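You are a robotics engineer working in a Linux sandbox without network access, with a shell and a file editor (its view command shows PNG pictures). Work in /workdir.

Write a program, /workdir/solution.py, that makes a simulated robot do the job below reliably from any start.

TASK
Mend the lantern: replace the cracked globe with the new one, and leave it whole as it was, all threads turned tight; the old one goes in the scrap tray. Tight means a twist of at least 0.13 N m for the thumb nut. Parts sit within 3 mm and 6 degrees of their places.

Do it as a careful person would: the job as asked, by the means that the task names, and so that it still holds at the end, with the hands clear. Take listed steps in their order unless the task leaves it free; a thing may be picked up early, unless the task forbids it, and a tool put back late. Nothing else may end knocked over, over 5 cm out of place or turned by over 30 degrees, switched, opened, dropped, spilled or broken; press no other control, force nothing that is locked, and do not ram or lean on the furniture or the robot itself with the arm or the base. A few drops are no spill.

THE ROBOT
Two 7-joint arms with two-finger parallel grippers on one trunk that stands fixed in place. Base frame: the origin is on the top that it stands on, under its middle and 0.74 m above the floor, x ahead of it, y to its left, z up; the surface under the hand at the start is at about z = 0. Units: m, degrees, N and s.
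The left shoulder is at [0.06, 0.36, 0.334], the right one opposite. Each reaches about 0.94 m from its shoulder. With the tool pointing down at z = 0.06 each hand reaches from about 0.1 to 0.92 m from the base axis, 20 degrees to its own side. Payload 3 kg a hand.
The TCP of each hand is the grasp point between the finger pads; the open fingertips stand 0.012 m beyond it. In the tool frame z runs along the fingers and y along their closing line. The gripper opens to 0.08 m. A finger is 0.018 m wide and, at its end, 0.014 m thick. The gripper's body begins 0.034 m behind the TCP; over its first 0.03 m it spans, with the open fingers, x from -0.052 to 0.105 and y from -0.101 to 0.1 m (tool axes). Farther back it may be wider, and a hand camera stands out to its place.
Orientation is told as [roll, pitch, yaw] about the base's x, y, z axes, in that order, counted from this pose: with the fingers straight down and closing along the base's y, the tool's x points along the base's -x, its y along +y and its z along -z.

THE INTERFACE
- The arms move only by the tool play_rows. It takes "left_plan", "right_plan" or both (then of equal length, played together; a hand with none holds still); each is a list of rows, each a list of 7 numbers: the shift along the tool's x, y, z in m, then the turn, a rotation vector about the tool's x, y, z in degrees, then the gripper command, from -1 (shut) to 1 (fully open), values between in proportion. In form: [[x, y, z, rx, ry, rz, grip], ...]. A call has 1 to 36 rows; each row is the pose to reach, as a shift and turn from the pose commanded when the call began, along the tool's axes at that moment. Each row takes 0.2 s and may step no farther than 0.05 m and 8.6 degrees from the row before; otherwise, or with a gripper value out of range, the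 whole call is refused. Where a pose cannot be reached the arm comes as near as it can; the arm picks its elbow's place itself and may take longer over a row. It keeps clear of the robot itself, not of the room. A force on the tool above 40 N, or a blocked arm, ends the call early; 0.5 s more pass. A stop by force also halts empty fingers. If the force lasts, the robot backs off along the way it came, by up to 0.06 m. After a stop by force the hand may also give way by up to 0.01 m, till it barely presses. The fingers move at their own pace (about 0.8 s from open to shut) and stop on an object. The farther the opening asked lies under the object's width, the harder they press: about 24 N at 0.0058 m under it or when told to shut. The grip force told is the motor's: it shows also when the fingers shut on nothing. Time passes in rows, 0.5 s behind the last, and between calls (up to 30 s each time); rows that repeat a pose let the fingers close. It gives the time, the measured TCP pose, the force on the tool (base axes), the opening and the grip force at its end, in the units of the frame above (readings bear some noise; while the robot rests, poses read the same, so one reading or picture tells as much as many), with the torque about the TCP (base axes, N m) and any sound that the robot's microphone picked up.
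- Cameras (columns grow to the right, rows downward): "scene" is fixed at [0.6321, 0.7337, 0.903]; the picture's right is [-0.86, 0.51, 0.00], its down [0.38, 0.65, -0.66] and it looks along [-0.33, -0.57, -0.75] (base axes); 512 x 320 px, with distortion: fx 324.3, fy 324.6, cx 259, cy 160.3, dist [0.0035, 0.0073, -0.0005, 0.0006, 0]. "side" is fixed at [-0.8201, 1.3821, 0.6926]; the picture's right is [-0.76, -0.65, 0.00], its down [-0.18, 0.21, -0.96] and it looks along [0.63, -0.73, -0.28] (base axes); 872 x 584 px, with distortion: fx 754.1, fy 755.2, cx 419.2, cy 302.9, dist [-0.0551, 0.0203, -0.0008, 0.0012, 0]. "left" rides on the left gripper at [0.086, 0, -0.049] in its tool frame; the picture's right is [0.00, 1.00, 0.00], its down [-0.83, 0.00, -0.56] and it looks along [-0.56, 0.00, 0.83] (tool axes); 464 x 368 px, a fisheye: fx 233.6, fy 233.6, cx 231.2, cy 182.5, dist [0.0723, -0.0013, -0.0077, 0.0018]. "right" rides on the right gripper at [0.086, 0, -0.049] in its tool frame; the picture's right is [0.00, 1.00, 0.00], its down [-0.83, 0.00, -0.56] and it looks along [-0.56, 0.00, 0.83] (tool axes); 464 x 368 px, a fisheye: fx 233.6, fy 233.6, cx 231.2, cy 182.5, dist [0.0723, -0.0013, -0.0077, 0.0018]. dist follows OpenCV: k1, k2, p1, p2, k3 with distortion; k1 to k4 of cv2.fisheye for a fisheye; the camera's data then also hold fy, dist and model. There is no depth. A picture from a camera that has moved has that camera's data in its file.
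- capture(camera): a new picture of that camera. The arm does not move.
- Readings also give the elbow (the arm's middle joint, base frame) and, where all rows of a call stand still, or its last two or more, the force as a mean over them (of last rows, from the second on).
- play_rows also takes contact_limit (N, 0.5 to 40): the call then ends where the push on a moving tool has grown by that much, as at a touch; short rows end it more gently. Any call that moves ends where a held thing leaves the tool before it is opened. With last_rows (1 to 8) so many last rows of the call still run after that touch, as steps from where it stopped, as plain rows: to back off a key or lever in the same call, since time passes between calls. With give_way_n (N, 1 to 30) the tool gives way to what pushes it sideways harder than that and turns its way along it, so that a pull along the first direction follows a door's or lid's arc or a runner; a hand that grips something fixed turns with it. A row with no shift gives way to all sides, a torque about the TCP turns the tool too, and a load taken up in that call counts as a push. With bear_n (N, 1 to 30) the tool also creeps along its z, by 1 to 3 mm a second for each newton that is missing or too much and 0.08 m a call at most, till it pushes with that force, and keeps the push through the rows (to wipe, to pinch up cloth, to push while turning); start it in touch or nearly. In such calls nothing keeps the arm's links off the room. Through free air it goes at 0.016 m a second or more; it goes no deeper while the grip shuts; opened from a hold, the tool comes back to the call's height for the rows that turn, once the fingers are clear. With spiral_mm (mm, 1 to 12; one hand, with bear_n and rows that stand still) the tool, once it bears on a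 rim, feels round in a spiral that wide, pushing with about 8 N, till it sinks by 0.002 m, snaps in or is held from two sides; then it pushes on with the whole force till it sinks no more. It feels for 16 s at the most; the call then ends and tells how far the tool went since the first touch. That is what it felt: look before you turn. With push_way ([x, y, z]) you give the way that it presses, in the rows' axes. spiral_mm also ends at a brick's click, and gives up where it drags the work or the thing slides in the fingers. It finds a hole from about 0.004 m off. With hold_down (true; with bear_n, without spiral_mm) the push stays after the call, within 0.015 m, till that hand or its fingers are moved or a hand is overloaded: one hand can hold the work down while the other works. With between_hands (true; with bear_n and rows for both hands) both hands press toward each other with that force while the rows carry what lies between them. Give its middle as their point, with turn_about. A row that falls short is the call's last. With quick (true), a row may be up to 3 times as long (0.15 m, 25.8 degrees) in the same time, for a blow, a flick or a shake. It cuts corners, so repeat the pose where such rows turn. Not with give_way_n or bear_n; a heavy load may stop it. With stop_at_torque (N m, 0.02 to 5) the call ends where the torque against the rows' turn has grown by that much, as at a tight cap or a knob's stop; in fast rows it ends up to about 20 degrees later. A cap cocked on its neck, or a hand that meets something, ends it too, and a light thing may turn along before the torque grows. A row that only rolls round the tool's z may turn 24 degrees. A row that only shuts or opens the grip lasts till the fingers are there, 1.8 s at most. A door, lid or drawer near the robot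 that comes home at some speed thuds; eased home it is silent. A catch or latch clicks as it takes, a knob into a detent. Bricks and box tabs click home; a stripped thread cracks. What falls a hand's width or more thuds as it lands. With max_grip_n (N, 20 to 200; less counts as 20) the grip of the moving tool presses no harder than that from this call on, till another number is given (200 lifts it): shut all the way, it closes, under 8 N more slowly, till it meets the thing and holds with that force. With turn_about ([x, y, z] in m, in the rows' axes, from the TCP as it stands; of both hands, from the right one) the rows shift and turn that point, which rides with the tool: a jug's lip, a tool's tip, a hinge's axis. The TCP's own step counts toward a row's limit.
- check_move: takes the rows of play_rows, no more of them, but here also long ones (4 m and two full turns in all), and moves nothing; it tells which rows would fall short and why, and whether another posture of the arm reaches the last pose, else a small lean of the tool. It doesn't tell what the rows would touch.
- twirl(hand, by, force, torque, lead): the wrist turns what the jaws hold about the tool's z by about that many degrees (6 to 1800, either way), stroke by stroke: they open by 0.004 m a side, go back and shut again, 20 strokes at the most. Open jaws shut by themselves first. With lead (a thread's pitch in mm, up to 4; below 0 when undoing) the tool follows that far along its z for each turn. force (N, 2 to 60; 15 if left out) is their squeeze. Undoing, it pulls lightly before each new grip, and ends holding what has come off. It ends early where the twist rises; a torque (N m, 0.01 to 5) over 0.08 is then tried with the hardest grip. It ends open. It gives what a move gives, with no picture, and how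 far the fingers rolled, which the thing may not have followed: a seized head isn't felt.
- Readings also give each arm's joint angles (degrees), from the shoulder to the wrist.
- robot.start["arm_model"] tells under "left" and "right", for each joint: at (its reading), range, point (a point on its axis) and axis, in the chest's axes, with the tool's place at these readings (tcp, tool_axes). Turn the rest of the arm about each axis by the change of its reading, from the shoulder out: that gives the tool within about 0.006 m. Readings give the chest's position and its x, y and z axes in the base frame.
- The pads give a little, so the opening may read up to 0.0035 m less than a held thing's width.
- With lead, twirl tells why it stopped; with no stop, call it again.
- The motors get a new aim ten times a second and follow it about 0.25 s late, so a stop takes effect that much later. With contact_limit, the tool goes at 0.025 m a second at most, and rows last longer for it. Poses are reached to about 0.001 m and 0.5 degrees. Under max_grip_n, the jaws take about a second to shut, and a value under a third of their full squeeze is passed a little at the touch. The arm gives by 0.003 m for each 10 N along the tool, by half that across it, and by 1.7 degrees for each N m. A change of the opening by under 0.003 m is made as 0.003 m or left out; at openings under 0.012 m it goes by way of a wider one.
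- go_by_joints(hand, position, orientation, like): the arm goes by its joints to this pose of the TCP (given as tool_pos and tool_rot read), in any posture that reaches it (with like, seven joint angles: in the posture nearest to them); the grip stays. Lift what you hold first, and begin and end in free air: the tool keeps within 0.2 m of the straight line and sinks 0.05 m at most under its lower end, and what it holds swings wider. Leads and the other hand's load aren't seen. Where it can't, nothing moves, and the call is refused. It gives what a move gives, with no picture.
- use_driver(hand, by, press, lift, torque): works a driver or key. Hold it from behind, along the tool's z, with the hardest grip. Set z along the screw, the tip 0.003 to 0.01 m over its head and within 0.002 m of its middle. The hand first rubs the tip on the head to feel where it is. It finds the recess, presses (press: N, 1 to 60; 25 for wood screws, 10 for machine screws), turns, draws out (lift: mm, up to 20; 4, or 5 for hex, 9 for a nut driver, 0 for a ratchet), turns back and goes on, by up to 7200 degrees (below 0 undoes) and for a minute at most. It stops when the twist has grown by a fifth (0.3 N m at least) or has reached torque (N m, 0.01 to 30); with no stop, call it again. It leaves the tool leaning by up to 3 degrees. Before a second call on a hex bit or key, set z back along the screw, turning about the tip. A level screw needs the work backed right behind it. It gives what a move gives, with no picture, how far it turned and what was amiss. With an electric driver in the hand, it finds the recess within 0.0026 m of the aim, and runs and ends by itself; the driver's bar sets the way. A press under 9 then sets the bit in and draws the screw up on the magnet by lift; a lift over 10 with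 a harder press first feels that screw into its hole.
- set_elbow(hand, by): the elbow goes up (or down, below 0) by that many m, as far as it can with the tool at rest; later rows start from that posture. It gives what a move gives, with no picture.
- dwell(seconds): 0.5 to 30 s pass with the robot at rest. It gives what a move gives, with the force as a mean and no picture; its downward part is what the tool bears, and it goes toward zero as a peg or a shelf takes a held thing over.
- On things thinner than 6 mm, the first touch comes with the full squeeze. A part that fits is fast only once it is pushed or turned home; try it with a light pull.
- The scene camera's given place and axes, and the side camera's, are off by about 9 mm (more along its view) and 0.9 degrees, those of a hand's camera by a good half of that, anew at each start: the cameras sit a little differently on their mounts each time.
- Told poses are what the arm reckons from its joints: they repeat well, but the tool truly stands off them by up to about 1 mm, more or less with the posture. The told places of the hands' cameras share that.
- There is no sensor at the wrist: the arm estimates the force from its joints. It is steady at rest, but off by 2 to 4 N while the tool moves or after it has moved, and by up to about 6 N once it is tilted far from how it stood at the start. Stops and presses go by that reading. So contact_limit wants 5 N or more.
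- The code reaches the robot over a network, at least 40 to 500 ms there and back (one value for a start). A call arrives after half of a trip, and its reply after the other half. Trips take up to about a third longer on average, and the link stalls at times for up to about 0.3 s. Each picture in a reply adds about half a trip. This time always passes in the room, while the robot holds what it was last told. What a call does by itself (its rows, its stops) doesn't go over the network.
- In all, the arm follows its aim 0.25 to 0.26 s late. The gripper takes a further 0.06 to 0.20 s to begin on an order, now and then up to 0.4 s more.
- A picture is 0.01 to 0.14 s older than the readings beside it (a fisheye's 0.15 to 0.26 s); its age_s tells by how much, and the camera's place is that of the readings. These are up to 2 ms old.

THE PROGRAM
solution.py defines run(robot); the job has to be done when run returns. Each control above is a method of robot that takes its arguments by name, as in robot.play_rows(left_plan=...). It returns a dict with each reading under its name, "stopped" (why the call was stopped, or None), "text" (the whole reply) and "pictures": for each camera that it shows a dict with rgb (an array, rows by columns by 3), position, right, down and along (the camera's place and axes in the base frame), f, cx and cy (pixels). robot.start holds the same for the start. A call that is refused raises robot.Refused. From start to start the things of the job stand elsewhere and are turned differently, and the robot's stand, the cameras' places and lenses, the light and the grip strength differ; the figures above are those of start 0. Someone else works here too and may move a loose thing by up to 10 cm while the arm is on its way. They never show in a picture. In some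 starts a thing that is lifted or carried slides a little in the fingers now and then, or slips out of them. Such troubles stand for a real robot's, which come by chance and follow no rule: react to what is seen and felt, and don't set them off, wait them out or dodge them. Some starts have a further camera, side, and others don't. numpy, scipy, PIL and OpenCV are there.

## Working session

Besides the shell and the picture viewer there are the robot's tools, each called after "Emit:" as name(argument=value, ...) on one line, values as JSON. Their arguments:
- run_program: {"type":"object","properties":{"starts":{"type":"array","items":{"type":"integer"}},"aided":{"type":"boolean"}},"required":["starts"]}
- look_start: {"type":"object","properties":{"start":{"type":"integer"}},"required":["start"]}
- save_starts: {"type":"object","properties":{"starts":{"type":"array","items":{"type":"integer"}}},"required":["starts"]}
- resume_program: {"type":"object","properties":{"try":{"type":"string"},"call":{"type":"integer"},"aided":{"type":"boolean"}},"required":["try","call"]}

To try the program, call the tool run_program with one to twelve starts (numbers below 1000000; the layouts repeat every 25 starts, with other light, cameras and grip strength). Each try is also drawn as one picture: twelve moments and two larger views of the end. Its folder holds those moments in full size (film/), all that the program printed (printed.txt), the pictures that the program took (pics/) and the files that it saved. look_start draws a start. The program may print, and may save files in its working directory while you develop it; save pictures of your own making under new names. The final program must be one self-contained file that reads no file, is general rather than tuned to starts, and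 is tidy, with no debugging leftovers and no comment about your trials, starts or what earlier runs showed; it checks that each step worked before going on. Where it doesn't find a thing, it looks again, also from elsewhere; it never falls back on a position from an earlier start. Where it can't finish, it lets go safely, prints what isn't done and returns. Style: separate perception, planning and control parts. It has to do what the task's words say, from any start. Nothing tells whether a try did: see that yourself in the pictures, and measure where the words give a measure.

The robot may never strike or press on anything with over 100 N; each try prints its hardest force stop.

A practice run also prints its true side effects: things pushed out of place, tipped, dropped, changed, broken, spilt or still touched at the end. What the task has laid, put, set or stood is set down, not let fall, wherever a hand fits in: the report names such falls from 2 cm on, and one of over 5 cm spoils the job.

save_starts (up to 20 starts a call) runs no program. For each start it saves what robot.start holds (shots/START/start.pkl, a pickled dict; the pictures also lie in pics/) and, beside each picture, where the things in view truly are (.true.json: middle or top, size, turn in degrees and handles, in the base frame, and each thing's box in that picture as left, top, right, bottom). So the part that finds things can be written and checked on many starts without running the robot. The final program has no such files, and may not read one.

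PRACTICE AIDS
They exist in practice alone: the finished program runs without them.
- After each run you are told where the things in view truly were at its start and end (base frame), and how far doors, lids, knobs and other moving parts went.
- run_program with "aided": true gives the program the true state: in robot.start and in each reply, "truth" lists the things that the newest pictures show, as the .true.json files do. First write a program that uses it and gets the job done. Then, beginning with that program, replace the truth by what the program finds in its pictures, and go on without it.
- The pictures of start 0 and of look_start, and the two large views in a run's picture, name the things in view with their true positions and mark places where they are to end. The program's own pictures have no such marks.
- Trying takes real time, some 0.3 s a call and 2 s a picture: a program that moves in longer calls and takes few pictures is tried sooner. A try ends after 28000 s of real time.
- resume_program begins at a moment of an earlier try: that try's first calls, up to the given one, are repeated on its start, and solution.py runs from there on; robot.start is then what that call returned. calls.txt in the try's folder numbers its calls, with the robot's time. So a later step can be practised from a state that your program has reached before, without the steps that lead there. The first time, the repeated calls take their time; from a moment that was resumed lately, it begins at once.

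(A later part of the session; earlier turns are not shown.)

View /workdir/runs/107_start1097/film.png

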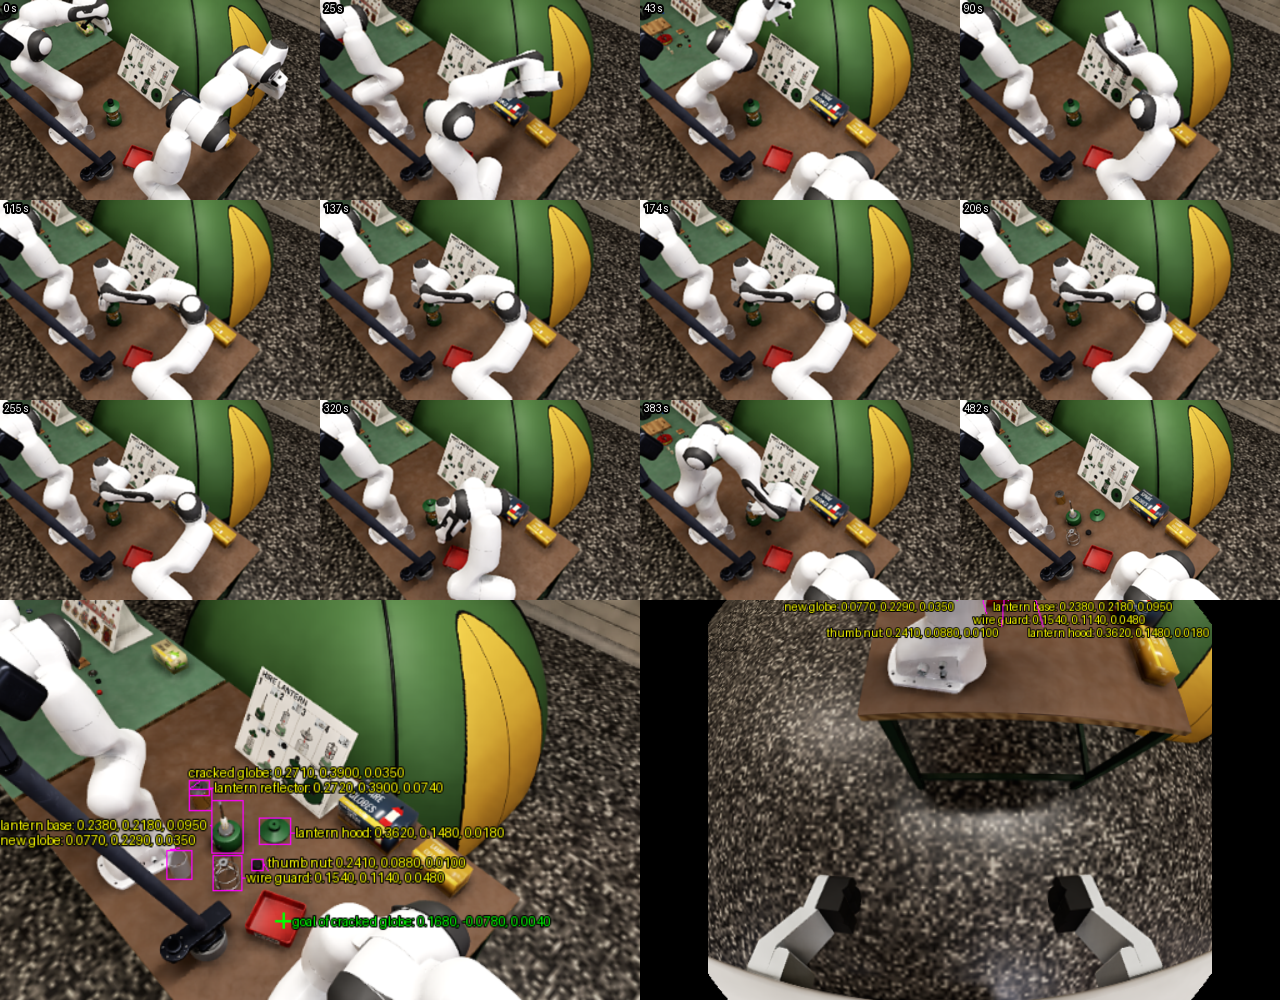

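```bash
cd /workdir; cat src/40_planning.py
```

```text
# ---------------------------------------------------------------- planning

SPACE_CORNER = np.array([-0.5, -1.1, -0.02])
SPACE_CELL = 0.02
SPACE_SHAPE = (76, 111, 60)
LOOK_RISE = 0.06        # a look pose lies so far above the grasp
LOOK_BACK = 0.04        # and, for tilted fingers, so far behind it
FEELING_HEIGHT = 0.2    # below this a hand may feel its way to a part that is hemmed in
ENTRY_HEIGHT = 0.24     # no joint move ends lower than this
OVER_ROD = 0.212        # height of a part's foot while it is carried over the lantern
OVER_TABLE = 0.053      # and from where it is lowered on to the table or into the tray
CARRYING = np.array([0.03, OVER_TABLE, 0.09, 0.112, OVER_ROD])    # elsewhere it is no higher than things in its way call for
BESIDE = 0.125          # so far from the rod a part goes from the one height to the other
ROOM = 0.012            # least clearance of a planned move
OWN_ROOM, ARMS_ROOM = 0.012, 0.018    # what the robot adds to that within an arm, and between the arms
FOOT_RADIUS, FOOT_TOP = 0.101, 0.16   # of the room round an arm's foot that it keeps the hands out of
JOINT_ROOM = 7.
DETOUR_MIN = JOINT_MIN + [15, 15, 15, 35, 15, 15, 15]    # a detour does not stretch the elbow
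DETOUR_MAX = JOINT_MAX - [15, 15, 15, 15, 15, 35, 15]    # or fold the hand against the forearm
LEAST_FREEDOM = 0.004
LEAST_SWING = 50.       # of the hand over the nut
SLACKS = (1., 0.5, 0.25)    # the shares of these margins that are tried in turn
ANY_TURN = np.arange(-180., 181., 15)


def other(hand):
    return HANDS[hand == 'left']


def first_plan(plans):
    """The first of the plans that is not None, if any."""
    return next(filter(None, plans), None)


def ball_gaps(a, a_radii, b, b_radii):
    """The least gap between two sets of balls, for each of n postures."""
    a, b = a.astype(np.float32), b.astype(np.float32)
    squares = (a * a).sum(-1)[:, :, None] + (b * b).sum(-1)[:, None] - 2 * a @ b.transpose(0, 2, 1)
    return (np.sqrt(np.abs(squares)) - np.float32(a_radii[:, None] + b_radii)).min((1, 2))


class World:
    """What stands on the table: the clutter as a height map, the things as upright cylinders."""

    def __init__(self, heights, top):
        self.feet = {}
        self.lying = {}     # the heading and lean of the axes of parts that have fallen
        self.cramped = {}   # for parts that are hemmed in, how far a hand that feels its way may cut into the margins
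        self.inside = map_distance(~top)
        self.open = top & (map_distance(heights == 0) < 0.035) & (trunk_distance(map_points()) > 0)
        cells = np.moveaxis(np.indices(SPACE_SHAPE), 0, -1) * SPACE_CELL + SPACE_CORNER
        self.field = trunk_distance(cells)
        for height in np.unique(heights[heights > 0]):
            across = map_lookup(map_distance(heights >= height), cells[:, :, 0])
            self.field = np.minimum(self.field, np.hypot(across[..., None], np.maximum(cells[..., 2] - height, 0)) - 0.01)

    def changed(self, feet):
        """The same world with these things elsewhere, or gone (None)."""
        world = copy(self)
        world.feet = {thing: foot for thing, foot in (self.feet | feet).items() if foot is not None}
        return world

    def distance(self, points):
        """Distance of points from the clutter and the trunk."""
        index = np.moveaxis((points - SPACE_CORNER) / SPACE_CELL, -1, 0)
        return ndimage.map_coordinates(self.field, index, order=1, mode='nearest')

    def rest(self, hand):
        """The posture of an idle arm. Its shoulder turns its narrow side to a lantern that stands close by."""
        x, y, _ = ARM_FOOT - self.feet.get(LANTERN, 0 * UP) * MIRROR[hand]
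        turn = np.clip(np.degrees(np.arctan2(x, -y)), -60, 60) * (np.hypot(x, y) < 0.28)
        return REST + turn * np.array([1, 0, -1, 0, 0, 0, 0])

    def extent(self, thing):
        return thing.extent(thing in self.lying)

    def step_clear(self, thing, foot):
        """The small step that a thing needs if it stands here, close to something fixed."""
        steps = np.concatenate([length * level(np.arange(0., 360., 30)) for length in np.arange(0, 0.031, 0.005)])
        room = self.distance(foot + steps + 0.07 * UP) - thing.radius
        return steps[np.argmax(np.minimum(room, ROOM + 0.003) - 0.1 * np.linalg.norm(steps, axis=1))]

    def way_out(self, part):
        """The first step of a part that is taken up."""
        foot = self.feet[part]
        step = self.step_clear(part, foot) * (LANTERN not in self.things_at(foot))
        return step + 0.005 * UP * step.any()

    def way_back(self, place):
        """The shift that the lantern needs if it has crept well away from this place, or up to the robot."""
        foot = self.feet[LANTERN]
        if 0.025 < np.linalg.norm(place - foot) < 0.06:
            return place + self.step_clear(LANTERN, place) - foot
        return self.step_clear(LANTERN, foot) * (trunk_distance(foot) < LANTERN.radius + ROOM)

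    def things_at(self, point):
        """The things that stand on this spot, one on top of the other."""
        return [thing for thing, foot in self.feet.items() if np.hypot(*(foot - point)[:2]) < 0.035]

    def stack(self, thing):
        """The feet of all that stands on the same spot as this thing."""
        return {part: self.feet[part] for part in self.things_at(self.feet[thing])}

    def others(self, things):
        """The other things, with their feet."""
        return [(thing, foot) for thing, foot in self.feet.items() if thing not in things]

    def riders(self, part):
        """The things that go along when the part is lifted, itself included."""
        stack = self.things_at(self.feet[part])
        return [part] + [REFLECTOR] * (part in (OLD_GLOBE, NEW_GLOBE) and REFLECTOR in stack)

    def clearance(self, hand, joints, idle=None, skip=(), load=None):
        """The least room round the arm in each posture.

        idle is the other arm's posture unless it rests, skip lists things to leave out, load is (part, grasp) of what is held.
        """
        balls, tcp = arm_balls(hand, joints)
        idle = self.rest(other(hand)) if idle is None else idle
        moving, radii = balls[:, 4:], BALL_RADIUS[4:]
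        links, wrist, shoulder = (BALL_LINK > 0) & (BALL_LINK < 7), slice(23, None), slice(0, 9)
        x, y, z = np.moveaxis(balls[:, 23:-2], -1, 0)
        beside = np.maximum(np.hypot(x - ARM_FOOT[0], np.abs(y) + ARM_FOOT[1]) - FOOT_RADIUS, 0)
        own = [(balls[:, links, 2] - BALL_RADIUS[links]).min(1),
               (np.hypot(beside, np.maximum(z - FOOT_TOP, 0)) - BALL_RADIUS[23:-2]).min(1),
               ball_gaps(balls[:, wrist], BALL_RADIUS[wrist], balls[:, shoulder], BALL_RADIUS[shoulder]) - OWN_ROOM,
               ball_gaps(moving, radii, arm_balls(other(hand), idle)[0], BALL_RADIUS) - ARMS_ROOM]
        rooms = [(self.distance(moving) - radii).min(1)]
        if load:
            part, grasp = load
            reach, hang = part.extent(bool(grasp.put))[0], (grasp.put or grasp).height
            rooms += [self.distance(tcp + (rise - hang) * UP) - reach for rise in (0.01, part.height)]
        for thing, foot in self.feet.items():
            if thing not in skip:
                radius, top = np.add(self.extent(thing), (0, foot[2]))
                across = np.maximum(np.linalg.norm(moving[..., :2] - foot[:2], axis=-1) - radius, 0)
                rooms.append((np.hypot(across, np.maximum(moving[..., 2] - top, 0)) - radii).min(1))
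                if load:
                    across = np.linalg.norm(tcp[:, :2] - foot[:2], axis=-1) - radius - reach
                    rooms.append(np.where(tcp[:, 2] - hang - top > ROOM, 1, across))
        give = sum(cut * ((np.linalg.norm((tcp - self.feet[part]) * LEVEL, axis=1) < 0.09) & (tcp[:, 2] < FEELING_HEIGHT))
                   for part, cut in self.cramped.items() if part in self.feet and not load)
        return np.min([*own, np.min(rooms, 0) + give], 0)

    def free_spots(self, part, lanes=()):
        """Places on the table where the part can stand, clear of all else and of the lanes (rows of x, y, z, radius)."""
        spots = map_points()[::3, ::3].reshape(-1, 3)
        free = np.minimum(self.distance(spots + 0.02 * UP), map_lookup(self.inside, spots) - 0.02) > part.radius + 0.03
        free &= spots[:, 0] > 0.05
        for thing, foot in self.feet.items():
            if thing is not part:
                free &= np.linalg.norm(spots[:, :2] - foot[:2], axis=1) > self.extent(thing)[0] + part.radius + 0.04
        spots = spots[free]
        for x, y, z, radius in lanes:
            if z - radius < part.height + 2 * ROOM:
                spots = spots[np.hypot(spots[:, 0] - x, spots[:, 1] - y) > radius + part.radius + 2 * ROOM]
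        return spots


def grasp_point(foot, heading, grasp):
    """Where the TCP is while it holds a part that stands here."""
    return foot + grasp.height * UP - grasp.short * level(heading)


def look_point(foot, heading, grasp):
    """Where the TCP is for a look at a part that it is to take, or has let go."""
    return grasp_point(foot, heading, grasp) + LOOK_RISE * UP - LOOK_BACK * grasp.tilt / 75 * level(heading)


def entry_point(point):
    """The point in free air above this one."""
    return point + np.maximum(ENTRY_HEIGHT - point[..., 2:], 0) * UP


class Ways:
    """Many ways for one arm to do a move, followed side by side. Those that fail drop out.

    slack scales the margins that a way has to keep.
    """

    def __init__(self, world, hand, slack=1., **columns):
        self.world, self.hand, self.slack = world, hand, slack
        count = len(columns['joints'])
        self.columns = dict(room=np.ones(count), joint_room=np.full(count, 90.), freedom=np.ones(count)) | columns

    def __len__(self):
        return len(self.columns['joints'])

    def __getitem__(self, name):
        return self.columns[name]

    def take(self, index=slice(None), **columns):
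        """Some of the ways, with new columns."""
        kept = {name: column[index] for name, column in self.columns.items()}
        return Ways(self.world, self.hand, self.slack, **kept | columns)

    def arrive(self, point, heading, tilt, rounds, **check):
        """The ways that get to these poses from where they are."""
        joints, miss, freedom = solve_ik(self.hand, self['joints'], point, tool_axes(heading, tilt), rounds)
        ways = self.take(joints=joints, point=point, heading=heading, tilt=tilt, freedom=np.minimum(self['freedom'], freedom),
                         joint_room=np.minimum(self['joint_room'], joint_room(joints)))
        ways = ways.take((miss < 0.002) & (ways['joint_room'] > JOINT_ROOM * self.slack)
                         & (ways['freedom'] > LEAST_FREEDOM * self.slack))
        if len(ways):
            ways = ways.take(room=np.minimum(ways['room'], self.world.clearance(self.hand, ways['joints'], **check)))
        return ways.take(ways['room'] > ROOM * self.slack)

    def follow(self, point, turn=0., pitch=0., **check):
        """The ways that get along a straight line to these points while their heading and tilt change so much."""
        ways = self.take(shift=point - self['point'], spin=turn + np.zeros(len(self)), pitch=pitch + np.zeros(len(self)))
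        steps = int(max(np.linalg.norm(ways['shift'], axis=1).max(initial=0) / 0.035,
                        np.hypot(ways['spin'], ways['pitch']).max(initial=0) / 12)) + 1
        for _ in range(steps):
            if len(ways):
                ways = ways.arrive(ways['point'] + ways['shift'] / steps, ways['heading'] + ways['spin'] / steps,
                                   ways['tilt'] + ways['pitch'] / steps, 2 if len(self) > 1 else 4, **check)
        return ways

    def with_swing(self, **check):
        """The ways in which the hand has room to roll to and fro."""
        reach = []
        for sense in (-1, 1):
            free, angle = np.ones(len(self), bool), np.zeros(len(self))
            for step in range(10, 101, 10):
                joints = self['joints'] + sense * step * np.eye(7)[6]
                if free.any():
                    free &= (joint_room(joints) > JOINT_ROOM) & (self.world.clearance(self.hand, joints, **check) > ROOM / 2)
                angle[free] = step
            reach.append(sense * angle)
        ways = self.take(hindrance=self['hindrance'] + (200 - reach[1] + reach[0]) / 50)
        return ways.take(reach[1] - reach[0] >= LEAST_SWING * self.slack)

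    def free_turn(self, sense, **check):
        """How far the hand of a single way can turn on the spot in this sense."""
        ways = self
        for turn in range(0, 90, 10):
            ways = ways.follow(ways['point'], 10 * sense, **check)
            if not (len(ways) and JOINT_MIN[6] + 20 < ways['joints'][0, 6] < JOINT_MAX[6] - 20):
                return turn * sense
        return 90 * sense

    def first(self):
        return {name: column[0] for name, column in self.columns.items()}

    def merit(self):
        return (np.minimum(self['room'], 0.035) / 0.01 + np.minimum(self['joint_room'], 25) / 12
                + np.minimum(self['freedom'], 0.02) / 0.01 - self.columns.get('hindrance', 0))

    def best(self, count, cost=0.):
        return self.take(np.argsort(cost - self.merit())[:count])


@dataclass
class Plan:
    """How a part is taken, and where it goes."""
    hand: str
    grasp: Grasp
    entry: np.ndarray           # the posture in which the hand starts down
    heading: float              # of the fingers at the grasp
    merit: float
    goal: np.ndarray = None
    exit: np.ndarray = None     # the posture in which the hand ends, over the goal
    lanes: np.ndarray = None    # the room that the arm takes at both ends


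class Planner:
    """Finds ways to move parts.

    slack scales the margins that they have to keep. failed lists the parts and plans that did not work out.
    """

    def __init__(self, world, random, slack=1., failed=()):
        self.world, self.random, self.slack, self.failed = world, random, slack, failed

    def postures(self, hand, points, headings, tilt, tries, **check):
        """Postures that put the tool at one of the points, with the heading that belongs to it."""
        points, headings = np.repeat(points, tries, 0), np.repeat(headings, tries).astype(float)
        seeds = self.random.uniform([-120, -60, -120, 60, -140, 20, -170], [120, 80, 120, 165, 140, 150, 80],
                                    (len(headings), 7))
        ways = Ways(self.world, hand, self.slack, joints=seeds)
        ways = ways.arrive(points, headings, np.full(len(ways), float(tilt)), 25, **check)
        return ways.take(np.unique(np.round(ways['joints'] / 12), axis=0, return_index=True)[1])

    def pick_ways(self, hand, part, grasp):
        """Ways to come down on the part and take hold of it."""
        foot = self.world.feet[part]
        there = self.world.things_at(foot)
        headings, tries = np.arange(0., 360., 7.5 if grasp.tilt > 45 else 15), 40
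        if grasp.spin is not None:
            headings, tries = np.array([self.world.lying[part][0] + grasp.spin]), 300
        ways = self.postures(hand, grasp_point(foot, headings, grasp), headings, grasp.tilt, tries, skip=there)
        ways = ways.follow(look_point(foot, ways['heading'], grasp), skip=there)
        ways = ways.follow(entry_point(ways['point']), skip=there)
        ways = ways.take(entry=ways['joints'], first=ways['heading'])
        for place in (look_point, grasp_point):
            ways = ways.follow(place(foot, ways['heading'], grasp), skip=there)
        hindrance = np.zeros(len(ways))
        for thing, plan in self.failed:
            hindrance += 4 * (thing is part and plan.hand == hand) * (np.abs(ways['entry'] - plan.entry).max(1) < 40)
        return ways.take(held=ways['joints'], hindrance=hindrance)

    def stops(self, ways, part, grasp):
        """The corners of the ways' carrying paths, as the TCP's place with the turn and the pitch up to there (n, 6, 5).

        A path keeps to its own height while it is not over the lantern.
        """
        foot, put, goal, turn = self.world.feet[part], grasp.put or grasp, ways['goal'], ways['turn']
        high = (ways['height'] == OVER_ROD) | (put.tilt != grasp.tilt)
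        off, onto = (LANTERN in self.world.things_at(place) for place in (foot, goal[0]))
        least = 0.025 + max(foot[2] * (not off), goal[0, 2] * (not onto))
        low = np.maximum(np.where(high, OVER_TABLE, ways['height']), least)
        first, second, last = (np.where(over, OVER_ROD + max(put.height, part.height), height + put.height)[:, None] * UP
                               for over, height in ((off | high & (not onto), low), (onto, low),
                                                    (onto, np.minimum(low, max(OVER_TABLE, least)))))
        near = np.minimum(BESIDE / (1e-6 + np.linalg.norm((goal - foot) * LEVEL, axis=1)), 1)
        share = np.where(high, not onto, near if off else 1 - near * onto)
        early = np.where(high, not onto, not off) * turn
        out = ways['point'] + self.world.way_out(part)
        end = grasp_point(goal, ways['heading'] + turn, put) * LEVEL
        bend = (out + share[:, None] * (end - out)) * LEVEL
        points = np.stack([out, out * LEVEL + first, bend + first, bend + second, end + second, end + last], 1)
        turns = np.outer(early, [0, 0, 1, 0, -1, 0]) + np.outer(turn, [0, 0, 0, 0, 1, 0])
        return np.dstack([points, turns, np.outer(put.tilt - ways['tilt'], [0, 0, 1, 0, 0, 0])])

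    def carry_ways(self, ways, part, grasp, goals, turns, count):
        """Ways on from a hold of the part: up, across to one of the goals, down and away."""
        foot, put = self.world.feet[part], grasp.put or grasp
        there, carried = self.world.things_at(foot), self.world.riders(part)
        which, goal, turn, height = np.indices((len(ways), len(goals), len(turns), len(CARRYING))).reshape(4, -1)
        length = np.linalg.norm(goals[goal, :2] - foot[:2], axis=1) / 0.12 + np.abs(turns[turn]) / 120
        chosen = np.argsort(length + 1.5 * np.log(self.random.exponential(size=len(length))))[:count]
        length, height = length[chosen], CARRYING[height[chosen]]
        ways = ways.take(which[chosen], goal=goals[goal[chosen]], turn=turns[turn[chosen]], height=height,
                         effort=length + (height - CARRYING[0]) / 0.09 * (1.5 + length / 2))
        ways = ways.take(stops=self.stops(ways, part, grasp))
        for index in range(5):
            stop, check = ways['stops'][:, index], dict(skip=there) if index < 2 else dict(skip=carried, load=(part, grasp))
            ways = ways.follow(stop[:, :3], stop[:, 3], stop[:, 4], **check)
        at_goal = self.world.things_at(goals[0]) + carried
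        ways = ways.follow(grasp_point(ways['goal'], ways['heading'], put), skip=at_goal, load=(part, grasp))
        ways = ways.take(placed=ways['joints'])
        ways = ways.follow(look_point(ways['goal'], ways['heading'], put), skip=at_goal)
        return ways.follow(entry_point(ways['point']), skip=at_goal)

    def all_ways(self, part, grasps, goals, turns=ANY_TURN):
        """For each grasp and hand that can take the part to one of the goals, the ways to do so."""
        for grasp in grasps if len(goals) else ():
            for hand in HANDS:
                ways = self.pick_ways(hand, part, grasp)
                if len(ways):
                    ways = self.carry_ways(ways.best(80), part, grasp, np.array(goals), np.array(turns, float), 3000)
                if len(ways):
                    yield grasp, ways

    def transfer(self, part, grasps, goals, postures, turns=ANY_TURN):
        """The best way to take the part to one of the goals, or None. postures tells how the arms stand now."""
        plans = []
        for grasp, ways in self.all_ways(part, grasps, goals, turns):
            cost = ways['effort'] + np.abs(ways['entry'] - postures[ways.hand]).max(1) / 150
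            way = ways.best(1, cost).first()
            balls = arm_balls(ways.hand, np.array([way['held'], way['placed']]))[0]
            lanes = np.concatenate([balls, np.tile(BALL_RADIUS[:, None], (2, 1, 1))], 2).reshape(-1, 4)
            merit = (ways.merit() - cost).max() - abs(grasp.tilt) / 20
            plans.append(Plan(ways.hand, grasp, way['entry'], way['first'], merit, way['goal'], way['joints'], lanes))
        return max(plans, key=lambda plan: plan.merit, default=None)

    def taking(self, part, grasp, swing=False):
        """The best way just to take hold of the part, with room to roll the hand if swing is asked for; or None."""
        plans = []
        for hand in HANDS:
            ways = self.pick_ways(hand, part, grasp)
            ways = (ways.with_swing(skip=self.world.stack(part)) if swing else ways).best(1)
            if len(ways):
                plans.append(Plan(hand, grasp, ways['entry'][0], ways['first'][0], ways.merit()[0]))
        return max(plans, key=lambda plan: plan.merit, default=None)

    def spots_in_reach(self, part, grasps, goal, spots):
        """Those of the spots from which the part could be taken to the goal."""
        planner = Planner(self.world.changed({part: goal}), self.random, self.slack)
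        found = [ways['goal'][ways.merit() > ways.merit().max() - 2] for _, ways in planner.all_ways(part, grasps, spots)]
        return np.unique(np.concatenate(found), axis=0) if found else spots[:0]

    def roomy_spots(self, part, grasp, heading):
        """Other spots than its own, on which a hand could take the part with this grasp and heading."""
        spots = self.world.free_spots(part)
        points = grasp_point(spots[np.linalg.norm(spots - self.world.feet[part], axis=1) > 0.03], heading, grasp)
        headings = np.full(len(points), heading)
        found = [self.postures(hand, points, headings, grasp.tilt, 10, skip=[part])['point'] for hand in HANDS]
        return np.unique(np.concatenate(found), axis=0) - grasp_point(0, heading, grasp)

    def share_out_table(self, postures):
        """A spot for each part, such that none is in the way when another goes on or off the lantern.

        The new globe keeps its place if it can.
        """
        lantern, place = self.world.feet[LANTERN], self.world.feet[NEW_GLOBE]
        for keep_place, slack in ((True, 1), (False, 1), (True, 0.5), (False, 0.5), (True, 0.5), (False, 0.5)):
            world = self.world.changed({part: None for part in self.world.feet if part.fit})
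            planner, lanes, spots = Planner(world, self.random, slack), [(*place, NEW_GLOBE.radius + 0.03)], {}
            for part in (NEW_GLOBE, OLD_GLOBE, GUARD, HOOD, NUT):
                choices = [world.free_spots(part, lanes)]
                if part is NEW_GLOBE:
                    choices = [place[None] if keep_place else planner.spots_in_reach(part, part.loose, place, choices[0])]
                if part is OLD_GLOBE:
                    tray = world.feet[TRAY] + TRAY_FLOOR * UP
                    choices.insert(0, planner.spots_in_reach(part, part.loose, tray, choices[0]))
                world.feet[part] = lantern + part.seat * UP
                plan = first_plan(planner.transfer(part, [part.fit], goals, postures) for goals in choices)
                if plan is None:
                    break
                spots[part] = world.feet[part] = plan.goal
                lanes += list(plan.lanes)
            else:
                return spots
        return {}

    def route(self, hand, start, goal, **check):
        """Postures that lead from start to goal, straight in the joints from each to the next; or None."""
        ends = np.array([start, goal])
        room = self.world.clearance(hand, ends, **check).min()
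        margin = min(0.03, 0.8 * room, room - 0.002)
        floor = min(NUT.seat + NUT.height, arm_balls(hand, ends)[0][:, 9:, 2].min() - 0.02)

        def clear(a, b):
            a, b = np.broadcast_arrays(a, b)
            good = np.ones(len(a), bool)
            for share in self.random.permutation(np.linspace(0, 1, int(np.abs(a - b).max(initial=0) / 3) + 2)):
                if good.any():
                    joints = (a + share * (b - a))[good]
                    good[good] = ((self.world.clearance(hand, joints, **check) > margin)
                                  & (arm_balls(hand, joints)[0][:, 9:, 2].min(1) > floor))
            return good

        if clear(ends[:1], goal)[0]:
            return [goal]
        for spread in (15, 30, 45, 60, 60, 90, 90):
            vias = start + self.random.uniform(0, 1, (200, 1)) * (goal - start) + self.random.normal(0, spread, (200, 7))
            vias = np.clip(vias, DETOUR_MIN, DETOUR_MAX)
            tcp = arm_balls(hand, vias)[1]
            vias = vias[(tcp[:, 2] < 0.8) & (tcp[:, 0] > -0.1)]
            first, second = vias[clear(start, vias)], vias[clear(vias, goal)]
            pairs = np.array([(a, b) for a in first for b in second]).reshape(-1, 2, 7)
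            length = np.linalg.norm(np.diff(pairs, axis=1, prepend=ends[None, :1].repeat(len(pairs), 0),
                                            append=ends[None, 1:].repeat(len(pairs), 0)), axis=2).sum(1)
            pairs = pairs[np.argsort(length)[:150]]
            for a, b in pairs[clear(pairs[:, 0], pairs[:, 1])][:1]:
                return [a, b, goal]
        return None
```

```bash
cd /workdir; sed -n 1,260p src/51_handler.py
```

```text
# Views of the table for the right hand, mirrored for the left: the camera's place, the hand's heading.
SURVEY = (((0.38, -0.45, 0.56), 180.), ((0.60, -0.28, 0.56), 90.), ((0.32, -0.12, 0.56), 150.), ((0.28, 0.10, 0.54), 100.))
MEETING = np.array([0.42, 0., 0.42])    # where one hand passes a part to the other
AROUND = grid(0.132, 0.004)     # the shifts by which a thing may have been moved


@dataclass
class Load:
    """What a hand has hold of."""
    arm: Arm
    part: Part
    grasp: Grasp
    stack: dict     # the feet of the part and its riders, from the part's foot
    places: list    # where it came from, and where it was to go
    lost: bool = False

    def foot(self):
        """Where the part's foot is, if it has not slid."""
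        return self.arm.point - grasp_point(0, self.arm.heading, self.grasp)

    def gone(self):
        """Whether the part has left the fingers, or that place of it where they held it."""
        width = self.grasp.width or self.part.width
        self.lost |= abs(self.arm.opening - width) > min(0.005, 0.7 * width) or 'left the tool' in str(self.arm.stopped)
        return self.lost


class Handler:
    """Looks at parts and moves them, and keeps track of where they are."""

    def __init__(self, robot):
        self.arms = {hand: Arm(robot, hand) for hand in HANDS}
        self.random = np.random.default_rng(0)
        unknown = np.all([np.linalg.norm(map_points() - ARM_FOOT * m, axis=-1) > 0.19 for m in MIRROR.values()], 0)
        self.world = World(TALL * unknown, unknown)
        self.sight = self.first_edges = self.first_bare = None
        self.load = None
        self.missing = []                                # things that are not known to be at their places
        self.turned = dict.fromkeys(WHOLE + (NEW_GLOBE,), 0.)
        self.attempt, self.failed = None, []             # parts with their plans

    def planner(self, slack=1.):
        return Planner(self.world, self.random, slack, self.failed)

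    def postures(self):
        return {hand: arm.joints for hand, arm in self.arms.items()}

    def present(self, arm, slack, world=None):
        """The arm as it stands, as the one way to go on from."""
        return Ways(world or self.world, arm.hand, slack, joints=arm.joints[None], point=arm.aim[0][None],
                    heading=np.array([arm.heading]), tilt=np.array([arm.tilt]))

    # Moves that keep clear of what is known

    def by_joints(self, arm, goal):
        route = self.planner().route(arm.hand, arm.joints, goal, idle=self.arms[other(arm.hand)].joints)
        if route is None:
            raise Trouble(f'there is no way for the {arm.hand} arm')
        arm.go(route)

    def rest(self, arm):
        if np.abs(arm.joints - self.world.rest(arm.hand)).max() > 6:
            self.by_joints(arm, self.world.rest(arm.hand))

    def travel(self, arm, goal):
        """Put the other arm out of the way and take this one to a posture."""
        self.rest(self.arms[other(arm.hand)])
        self.by_joints(arm, goal)

    def check_way(self, arm, point, turn=0., **check):
        if not len(self.present(arm, 0.02).follow(point[None], turn, **check)):
            raise Trouble(f'the way of the {arm.hand} hand is not free')

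    def glide(self, arm, point, turn=0., step=0.03, **check):
        """Move the tool along a straight line. While a part is hemmed in, the hand feels its way down."""
        self.check_way(arm, point, turn, **check)
        if self.world.cramped and point[2] < arm.point[2] - 0.01 and not arm.feel(point, 0.005, 12):
            raise Trouble(f'the {arm.hand} hand met something')
        arm.move(point, turn, step)

    # Looking

    def picture_from(self, arm, points, headings, tilt):
        """A picture from one of these poses of the tool; None if the arm gets to none."""
        ways = self.planner().postures(arm.hand, points, headings, tilt, 200)
        for joints in ways.best(3, np.abs(ways['joints'] - arm.joints).max(1) / 40)['joints']:
            try:
                self.travel(arm, joints)
                return arm.capture()
            except Trouble as trouble:
                print(f'  {trouble}')
        return None

    def look_round(self, scatter):
        """Views of the whole table, from about the usual places."""
        pictures = {hand: [] for hand in HANDS}
        for hand in HANDS[::-1]:
            for place, heading in SURVEY:
                heading *= MIRROR[hand][1]
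                place = place * MIRROR[hand] + self.random.uniform(-scatter, scatter, 3) * LEVEL
                point = place - tool_axes(heading, CAMERA_TILT) @ CAMERA
                picture = self.picture_from(self.arms[hand], [point], [heading], CAMERA_TILT)
                pictures[hand] += [picture] if picture else []
        if not (self.sight or all(pictures.values())):
            raise Trouble('the hands cannot look over the table')
        self.sight = self.sight or Sight(pictures)
        return [self.sight.view(hand, picture) for hand, some in pictures.items() for picture in some]

    def survey(self):
        """Find the lantern, the tray and the new globe, and map all else."""
        for arm in self.arms.values():
            arm.move(np.append(arm.point[:2], 0.48))
        views = []
        for scatter in (0., 0.08, 0.15):
            views += self.look_round(scatter)
            top, feet = table_top(views), {}
            for stack in ({part: part.seat * UP for part in WHOLE}, {TRAY: 0 * UP}, {NEW_GLOBE: 0 * UP}):
                shift = self.sight.search(views, stack, top, feet.items())
                if shift is None:
                    print(f'  the {next(iter(stack)).name} is not to be seen')
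                    break
                feet |= shifted(stack, shift)
            else:
                self.world = World(clutter_heights(views, top, feet), top).changed(feet)
                self.first_edges, self.first_bare = edge_density(views, feet.items()), bare_share(views, feet)
                return
        raise Trouble('not all things of the job are to be seen')

    def look(self, arm):
        return self.sight.view(arm.hand, arm.capture(), arm.opening)

    def look_down(self, place):
        """Views of a place from above, from two sides. There are fewer where no hand gets there."""
        views, headings = [], np.arange(0., 360., 30)
        for aside, height in ((0., 0.26), (0.1, 0.3), (0.15, 0.4)):
            for arm in sorted(self.arms.values(), key=lambda arm: np.linalg.norm(arm.point - place)):
                while len(views) < 2:
                    picture = self.picture_from(arm, place * LEVEL + height * UP + aside * level(headings), headings, 0.)
                    if picture is None:
                        break
                    views.append(self.sight.view(arm.hand, picture))
                    headings = headings[np.abs(wrapped(headings - arm.heading)) > 80]
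        return views

    def locate(self, view, thing, whole=True):
        """Correct the place of a thing and of all on the same spot. Gives those that the view does not show."""
        if thing in self.world.lying:
            return [] if self.confirm([view], thing, self.world.feet[thing], 0.012) else [thing]
        spot = self.world.stack(thing)
        stack = {part: foot for part, foot in spot.items() if part not in self.world.lying}
        shift = self.sight.find([view], stack, AROUND, self.world.others(spot))
        if shift is None:
            return [part for part in stack if not part.fit][:1] or list(stack)
        self.world.feet |= shifted(spot, shift * LEVEL)
        top = max(stack, key=lambda part: stack[part][2] + part.height * (part is not ROD))
        return [top] if whole and top.fit and len(stack) > 1 and not self.sight.shows(view, shifted(stack, shift), top) else []

    def check_place(self, arm, thing, whole=True):
        """See that a thing is about where it should be, and correct its place."""
        before = self.world.feet[thing]
        self.missing = self.locate(self.look(arm), thing, whole)
        if self.missing:
            raise Trouble(f'the {self.missing[0].name} is not to be seen')
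        if np.linalg.norm(self.world.feet[thing] - before) > 0.02:
            raise Trouble(f'the {thing.name} has been moved')

    # Finding what is missing

    def poses(self, views, part, places, grain):
        """How the part may rest at these places of the table, or on what is near them, the likeliest first."""
        feet, others = self.world.feet, self.world.others(self.missing + [part])
        bare, free, fall, found = [view.without(others) for view in views], places[apart(places, others)], FALLS[part], []
        for looks, lean in ((part, 0), (fall.looks, fall.lean)):
            found += self.sight.find_fallen(bare, looks, free, lean, grain)
        base = {REFLECTOR: OLD_GLOBE, HOOD: None}.get(part, LANTERN)
        if base and base not in self.world.lying and np.linalg.norm(places - feet[base] * LEVEL, axis=1).min(initial=1) < 0.03:
            seat = feet[base] + (part.seat - base.seat) * UP
            reach, askew = (0.003, 25) if part is NUT else (0.021, 10)
            places = np.concatenate([seat + grid(reach, 0.003) + rise * UP for rise in (0, 0.004, 0.008)])
            for lean in (0, askew):
                found += self.sight.find_fallen(views, part, places, lean, grain)
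        least = RESTS[part] if grain == 'fine' else 0.2
        return [pose for score, pose in sorted(found, key=lambda entry: -entry[0]) if score > least]

    def confirm(self, views, part, place, reach=0.045):
        """Note how the part rests, if these close views show it so near the place."""
        world = self.world
        poses = views and self.poses(views, part, place * LEVEL + grid(reach, 0.003), 'fine')
        if not poses:
            return False
        place, (heading, lean) = poses[0][:3], poses[0][3:]
        world.lying.pop(part, None)
        if place[2] > 0.03:
            world.feet[part] = place + (part.fit.height - part.height / 2) * np.sin(np.radians(lean)) * level(heading)
        else:
            world.feet[part] = place * LEVEL + TRAY_FLOOR * UP * (TRAY in world.things_at(place))
        if lean > (8 if part is NUT else 5) or part is not NUT and LANTERN in world.things_at(place):
            world.lying[part] = heading, FALLS[part].lean
        return True

    def trace(self, views, thing):
        """Search the views for a thing, and take a closer look where it seems to be. Tells whether it is there."""
        world, seen = self.world, []
        if not thing.fit:
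            stack = shifted(world.stack(thing), -world.feet[thing])
            shift = self.sight.search(views, stack, world.open, world.others(stack))
            world.feet |= {} if shift is None else shifted(stack, shift)
            return shift is not None
        if thing is GUARD:    # from afar its wires only show as edges where there were none
            news = (edge_density(views, world.others(self.missing)) - self.first_edges) * world.open
            places = map_points().reshape(-1, 3)[np.argsort(-news, axis=None)]
        else:
            places = [pose[:3] for pose in self.poses(views, thing, covered(views, world.open, self.first_bare), 'coarse')]
        for place in places:
            if len(seen) < 3 and all(np.linalg.norm((place - before)[:2]) > 2 * thing.radius for before in seen):
                seen.append(place)
                if self.confirm(self.look_down(place), thing, place):
                    return True
        return False

    def seek(self):
        """Look for the first thing that is missing: from above its last place, then all over the table."""
        thing, place = self.missing[0], self.world.feet[self.missing[0]]
        views, stack = self.look_down(place), self.world.stack(thing)
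        stacked = LANTERN in stack or TRAY in stack or (thing is OLD_GLOBE and REFLECTOR in stack)
        if views and stacked and thing not in self.world.lying and not self.locate(views[0], thing):
            self.missing = [part for part in self.missing if part not in stack]
        elif (thing.fit and self.confirm(views, thing, place)
              or any(self.trace(self.look_round(scatter), thing) for scatter in (0., 0.1))):
            self.missing.remove(thing)
        else:
            raise Trouble(f'the {thing.name} is nowhere to be seen')

    # Taking

    def close_in(self, arm, entry, thing, grasp, rise=0.):
        """Go to a posture over a thing, down to where the hand looks at it, and correct its place.

        The grasp is that of a part whose foot is so far above the thing's.
        """
        self.travel(arm, entry)
        if arm.point[2] > look_point(self.world.feet[thing] + rise * UP, arm.heading, grasp)[2] + 0.03:
            self.check_place(arm, thing, whole=False)
            self.glide(arm, look_point(self.world.feet[thing] + rise * UP, arm.heading, grasp), skip=self.world.stack(thing))
        self.check_place(arm, thing)

    def approach(self, part, plan):
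        """Bring the open fingers round the part. Gives the arm."""
        arm, grasp, feet = self.arms[plan.hand], plan.grasp, self.world.feet
        there, lie, turn = self.world.stack(part), self.world.lying.get(part), 0.
        self.attempt = part, plan
        self.close_in(arm, plan.entry, part, grasp)
        if grasp.put:
            heading, lean = self.world.lying.get(part, (0, 0))
            turn = (heading - lie[0] + 90) % 180 - 90 if lean == 90 else wrapped(heading - lie[0]) * (lean < 180)
            if lean != lie[1] or abs(turn) > 20:
                raise Trouble(f'the {part.name} lies otherwise than it seemed')
        point, above = (place(feet[part], arm.heading + turn, grasp) for place in (grasp_point, look_point))
        self.check_way(arm, point, turn, skip=there)
        arm.open_to(grasp.ajar)
```

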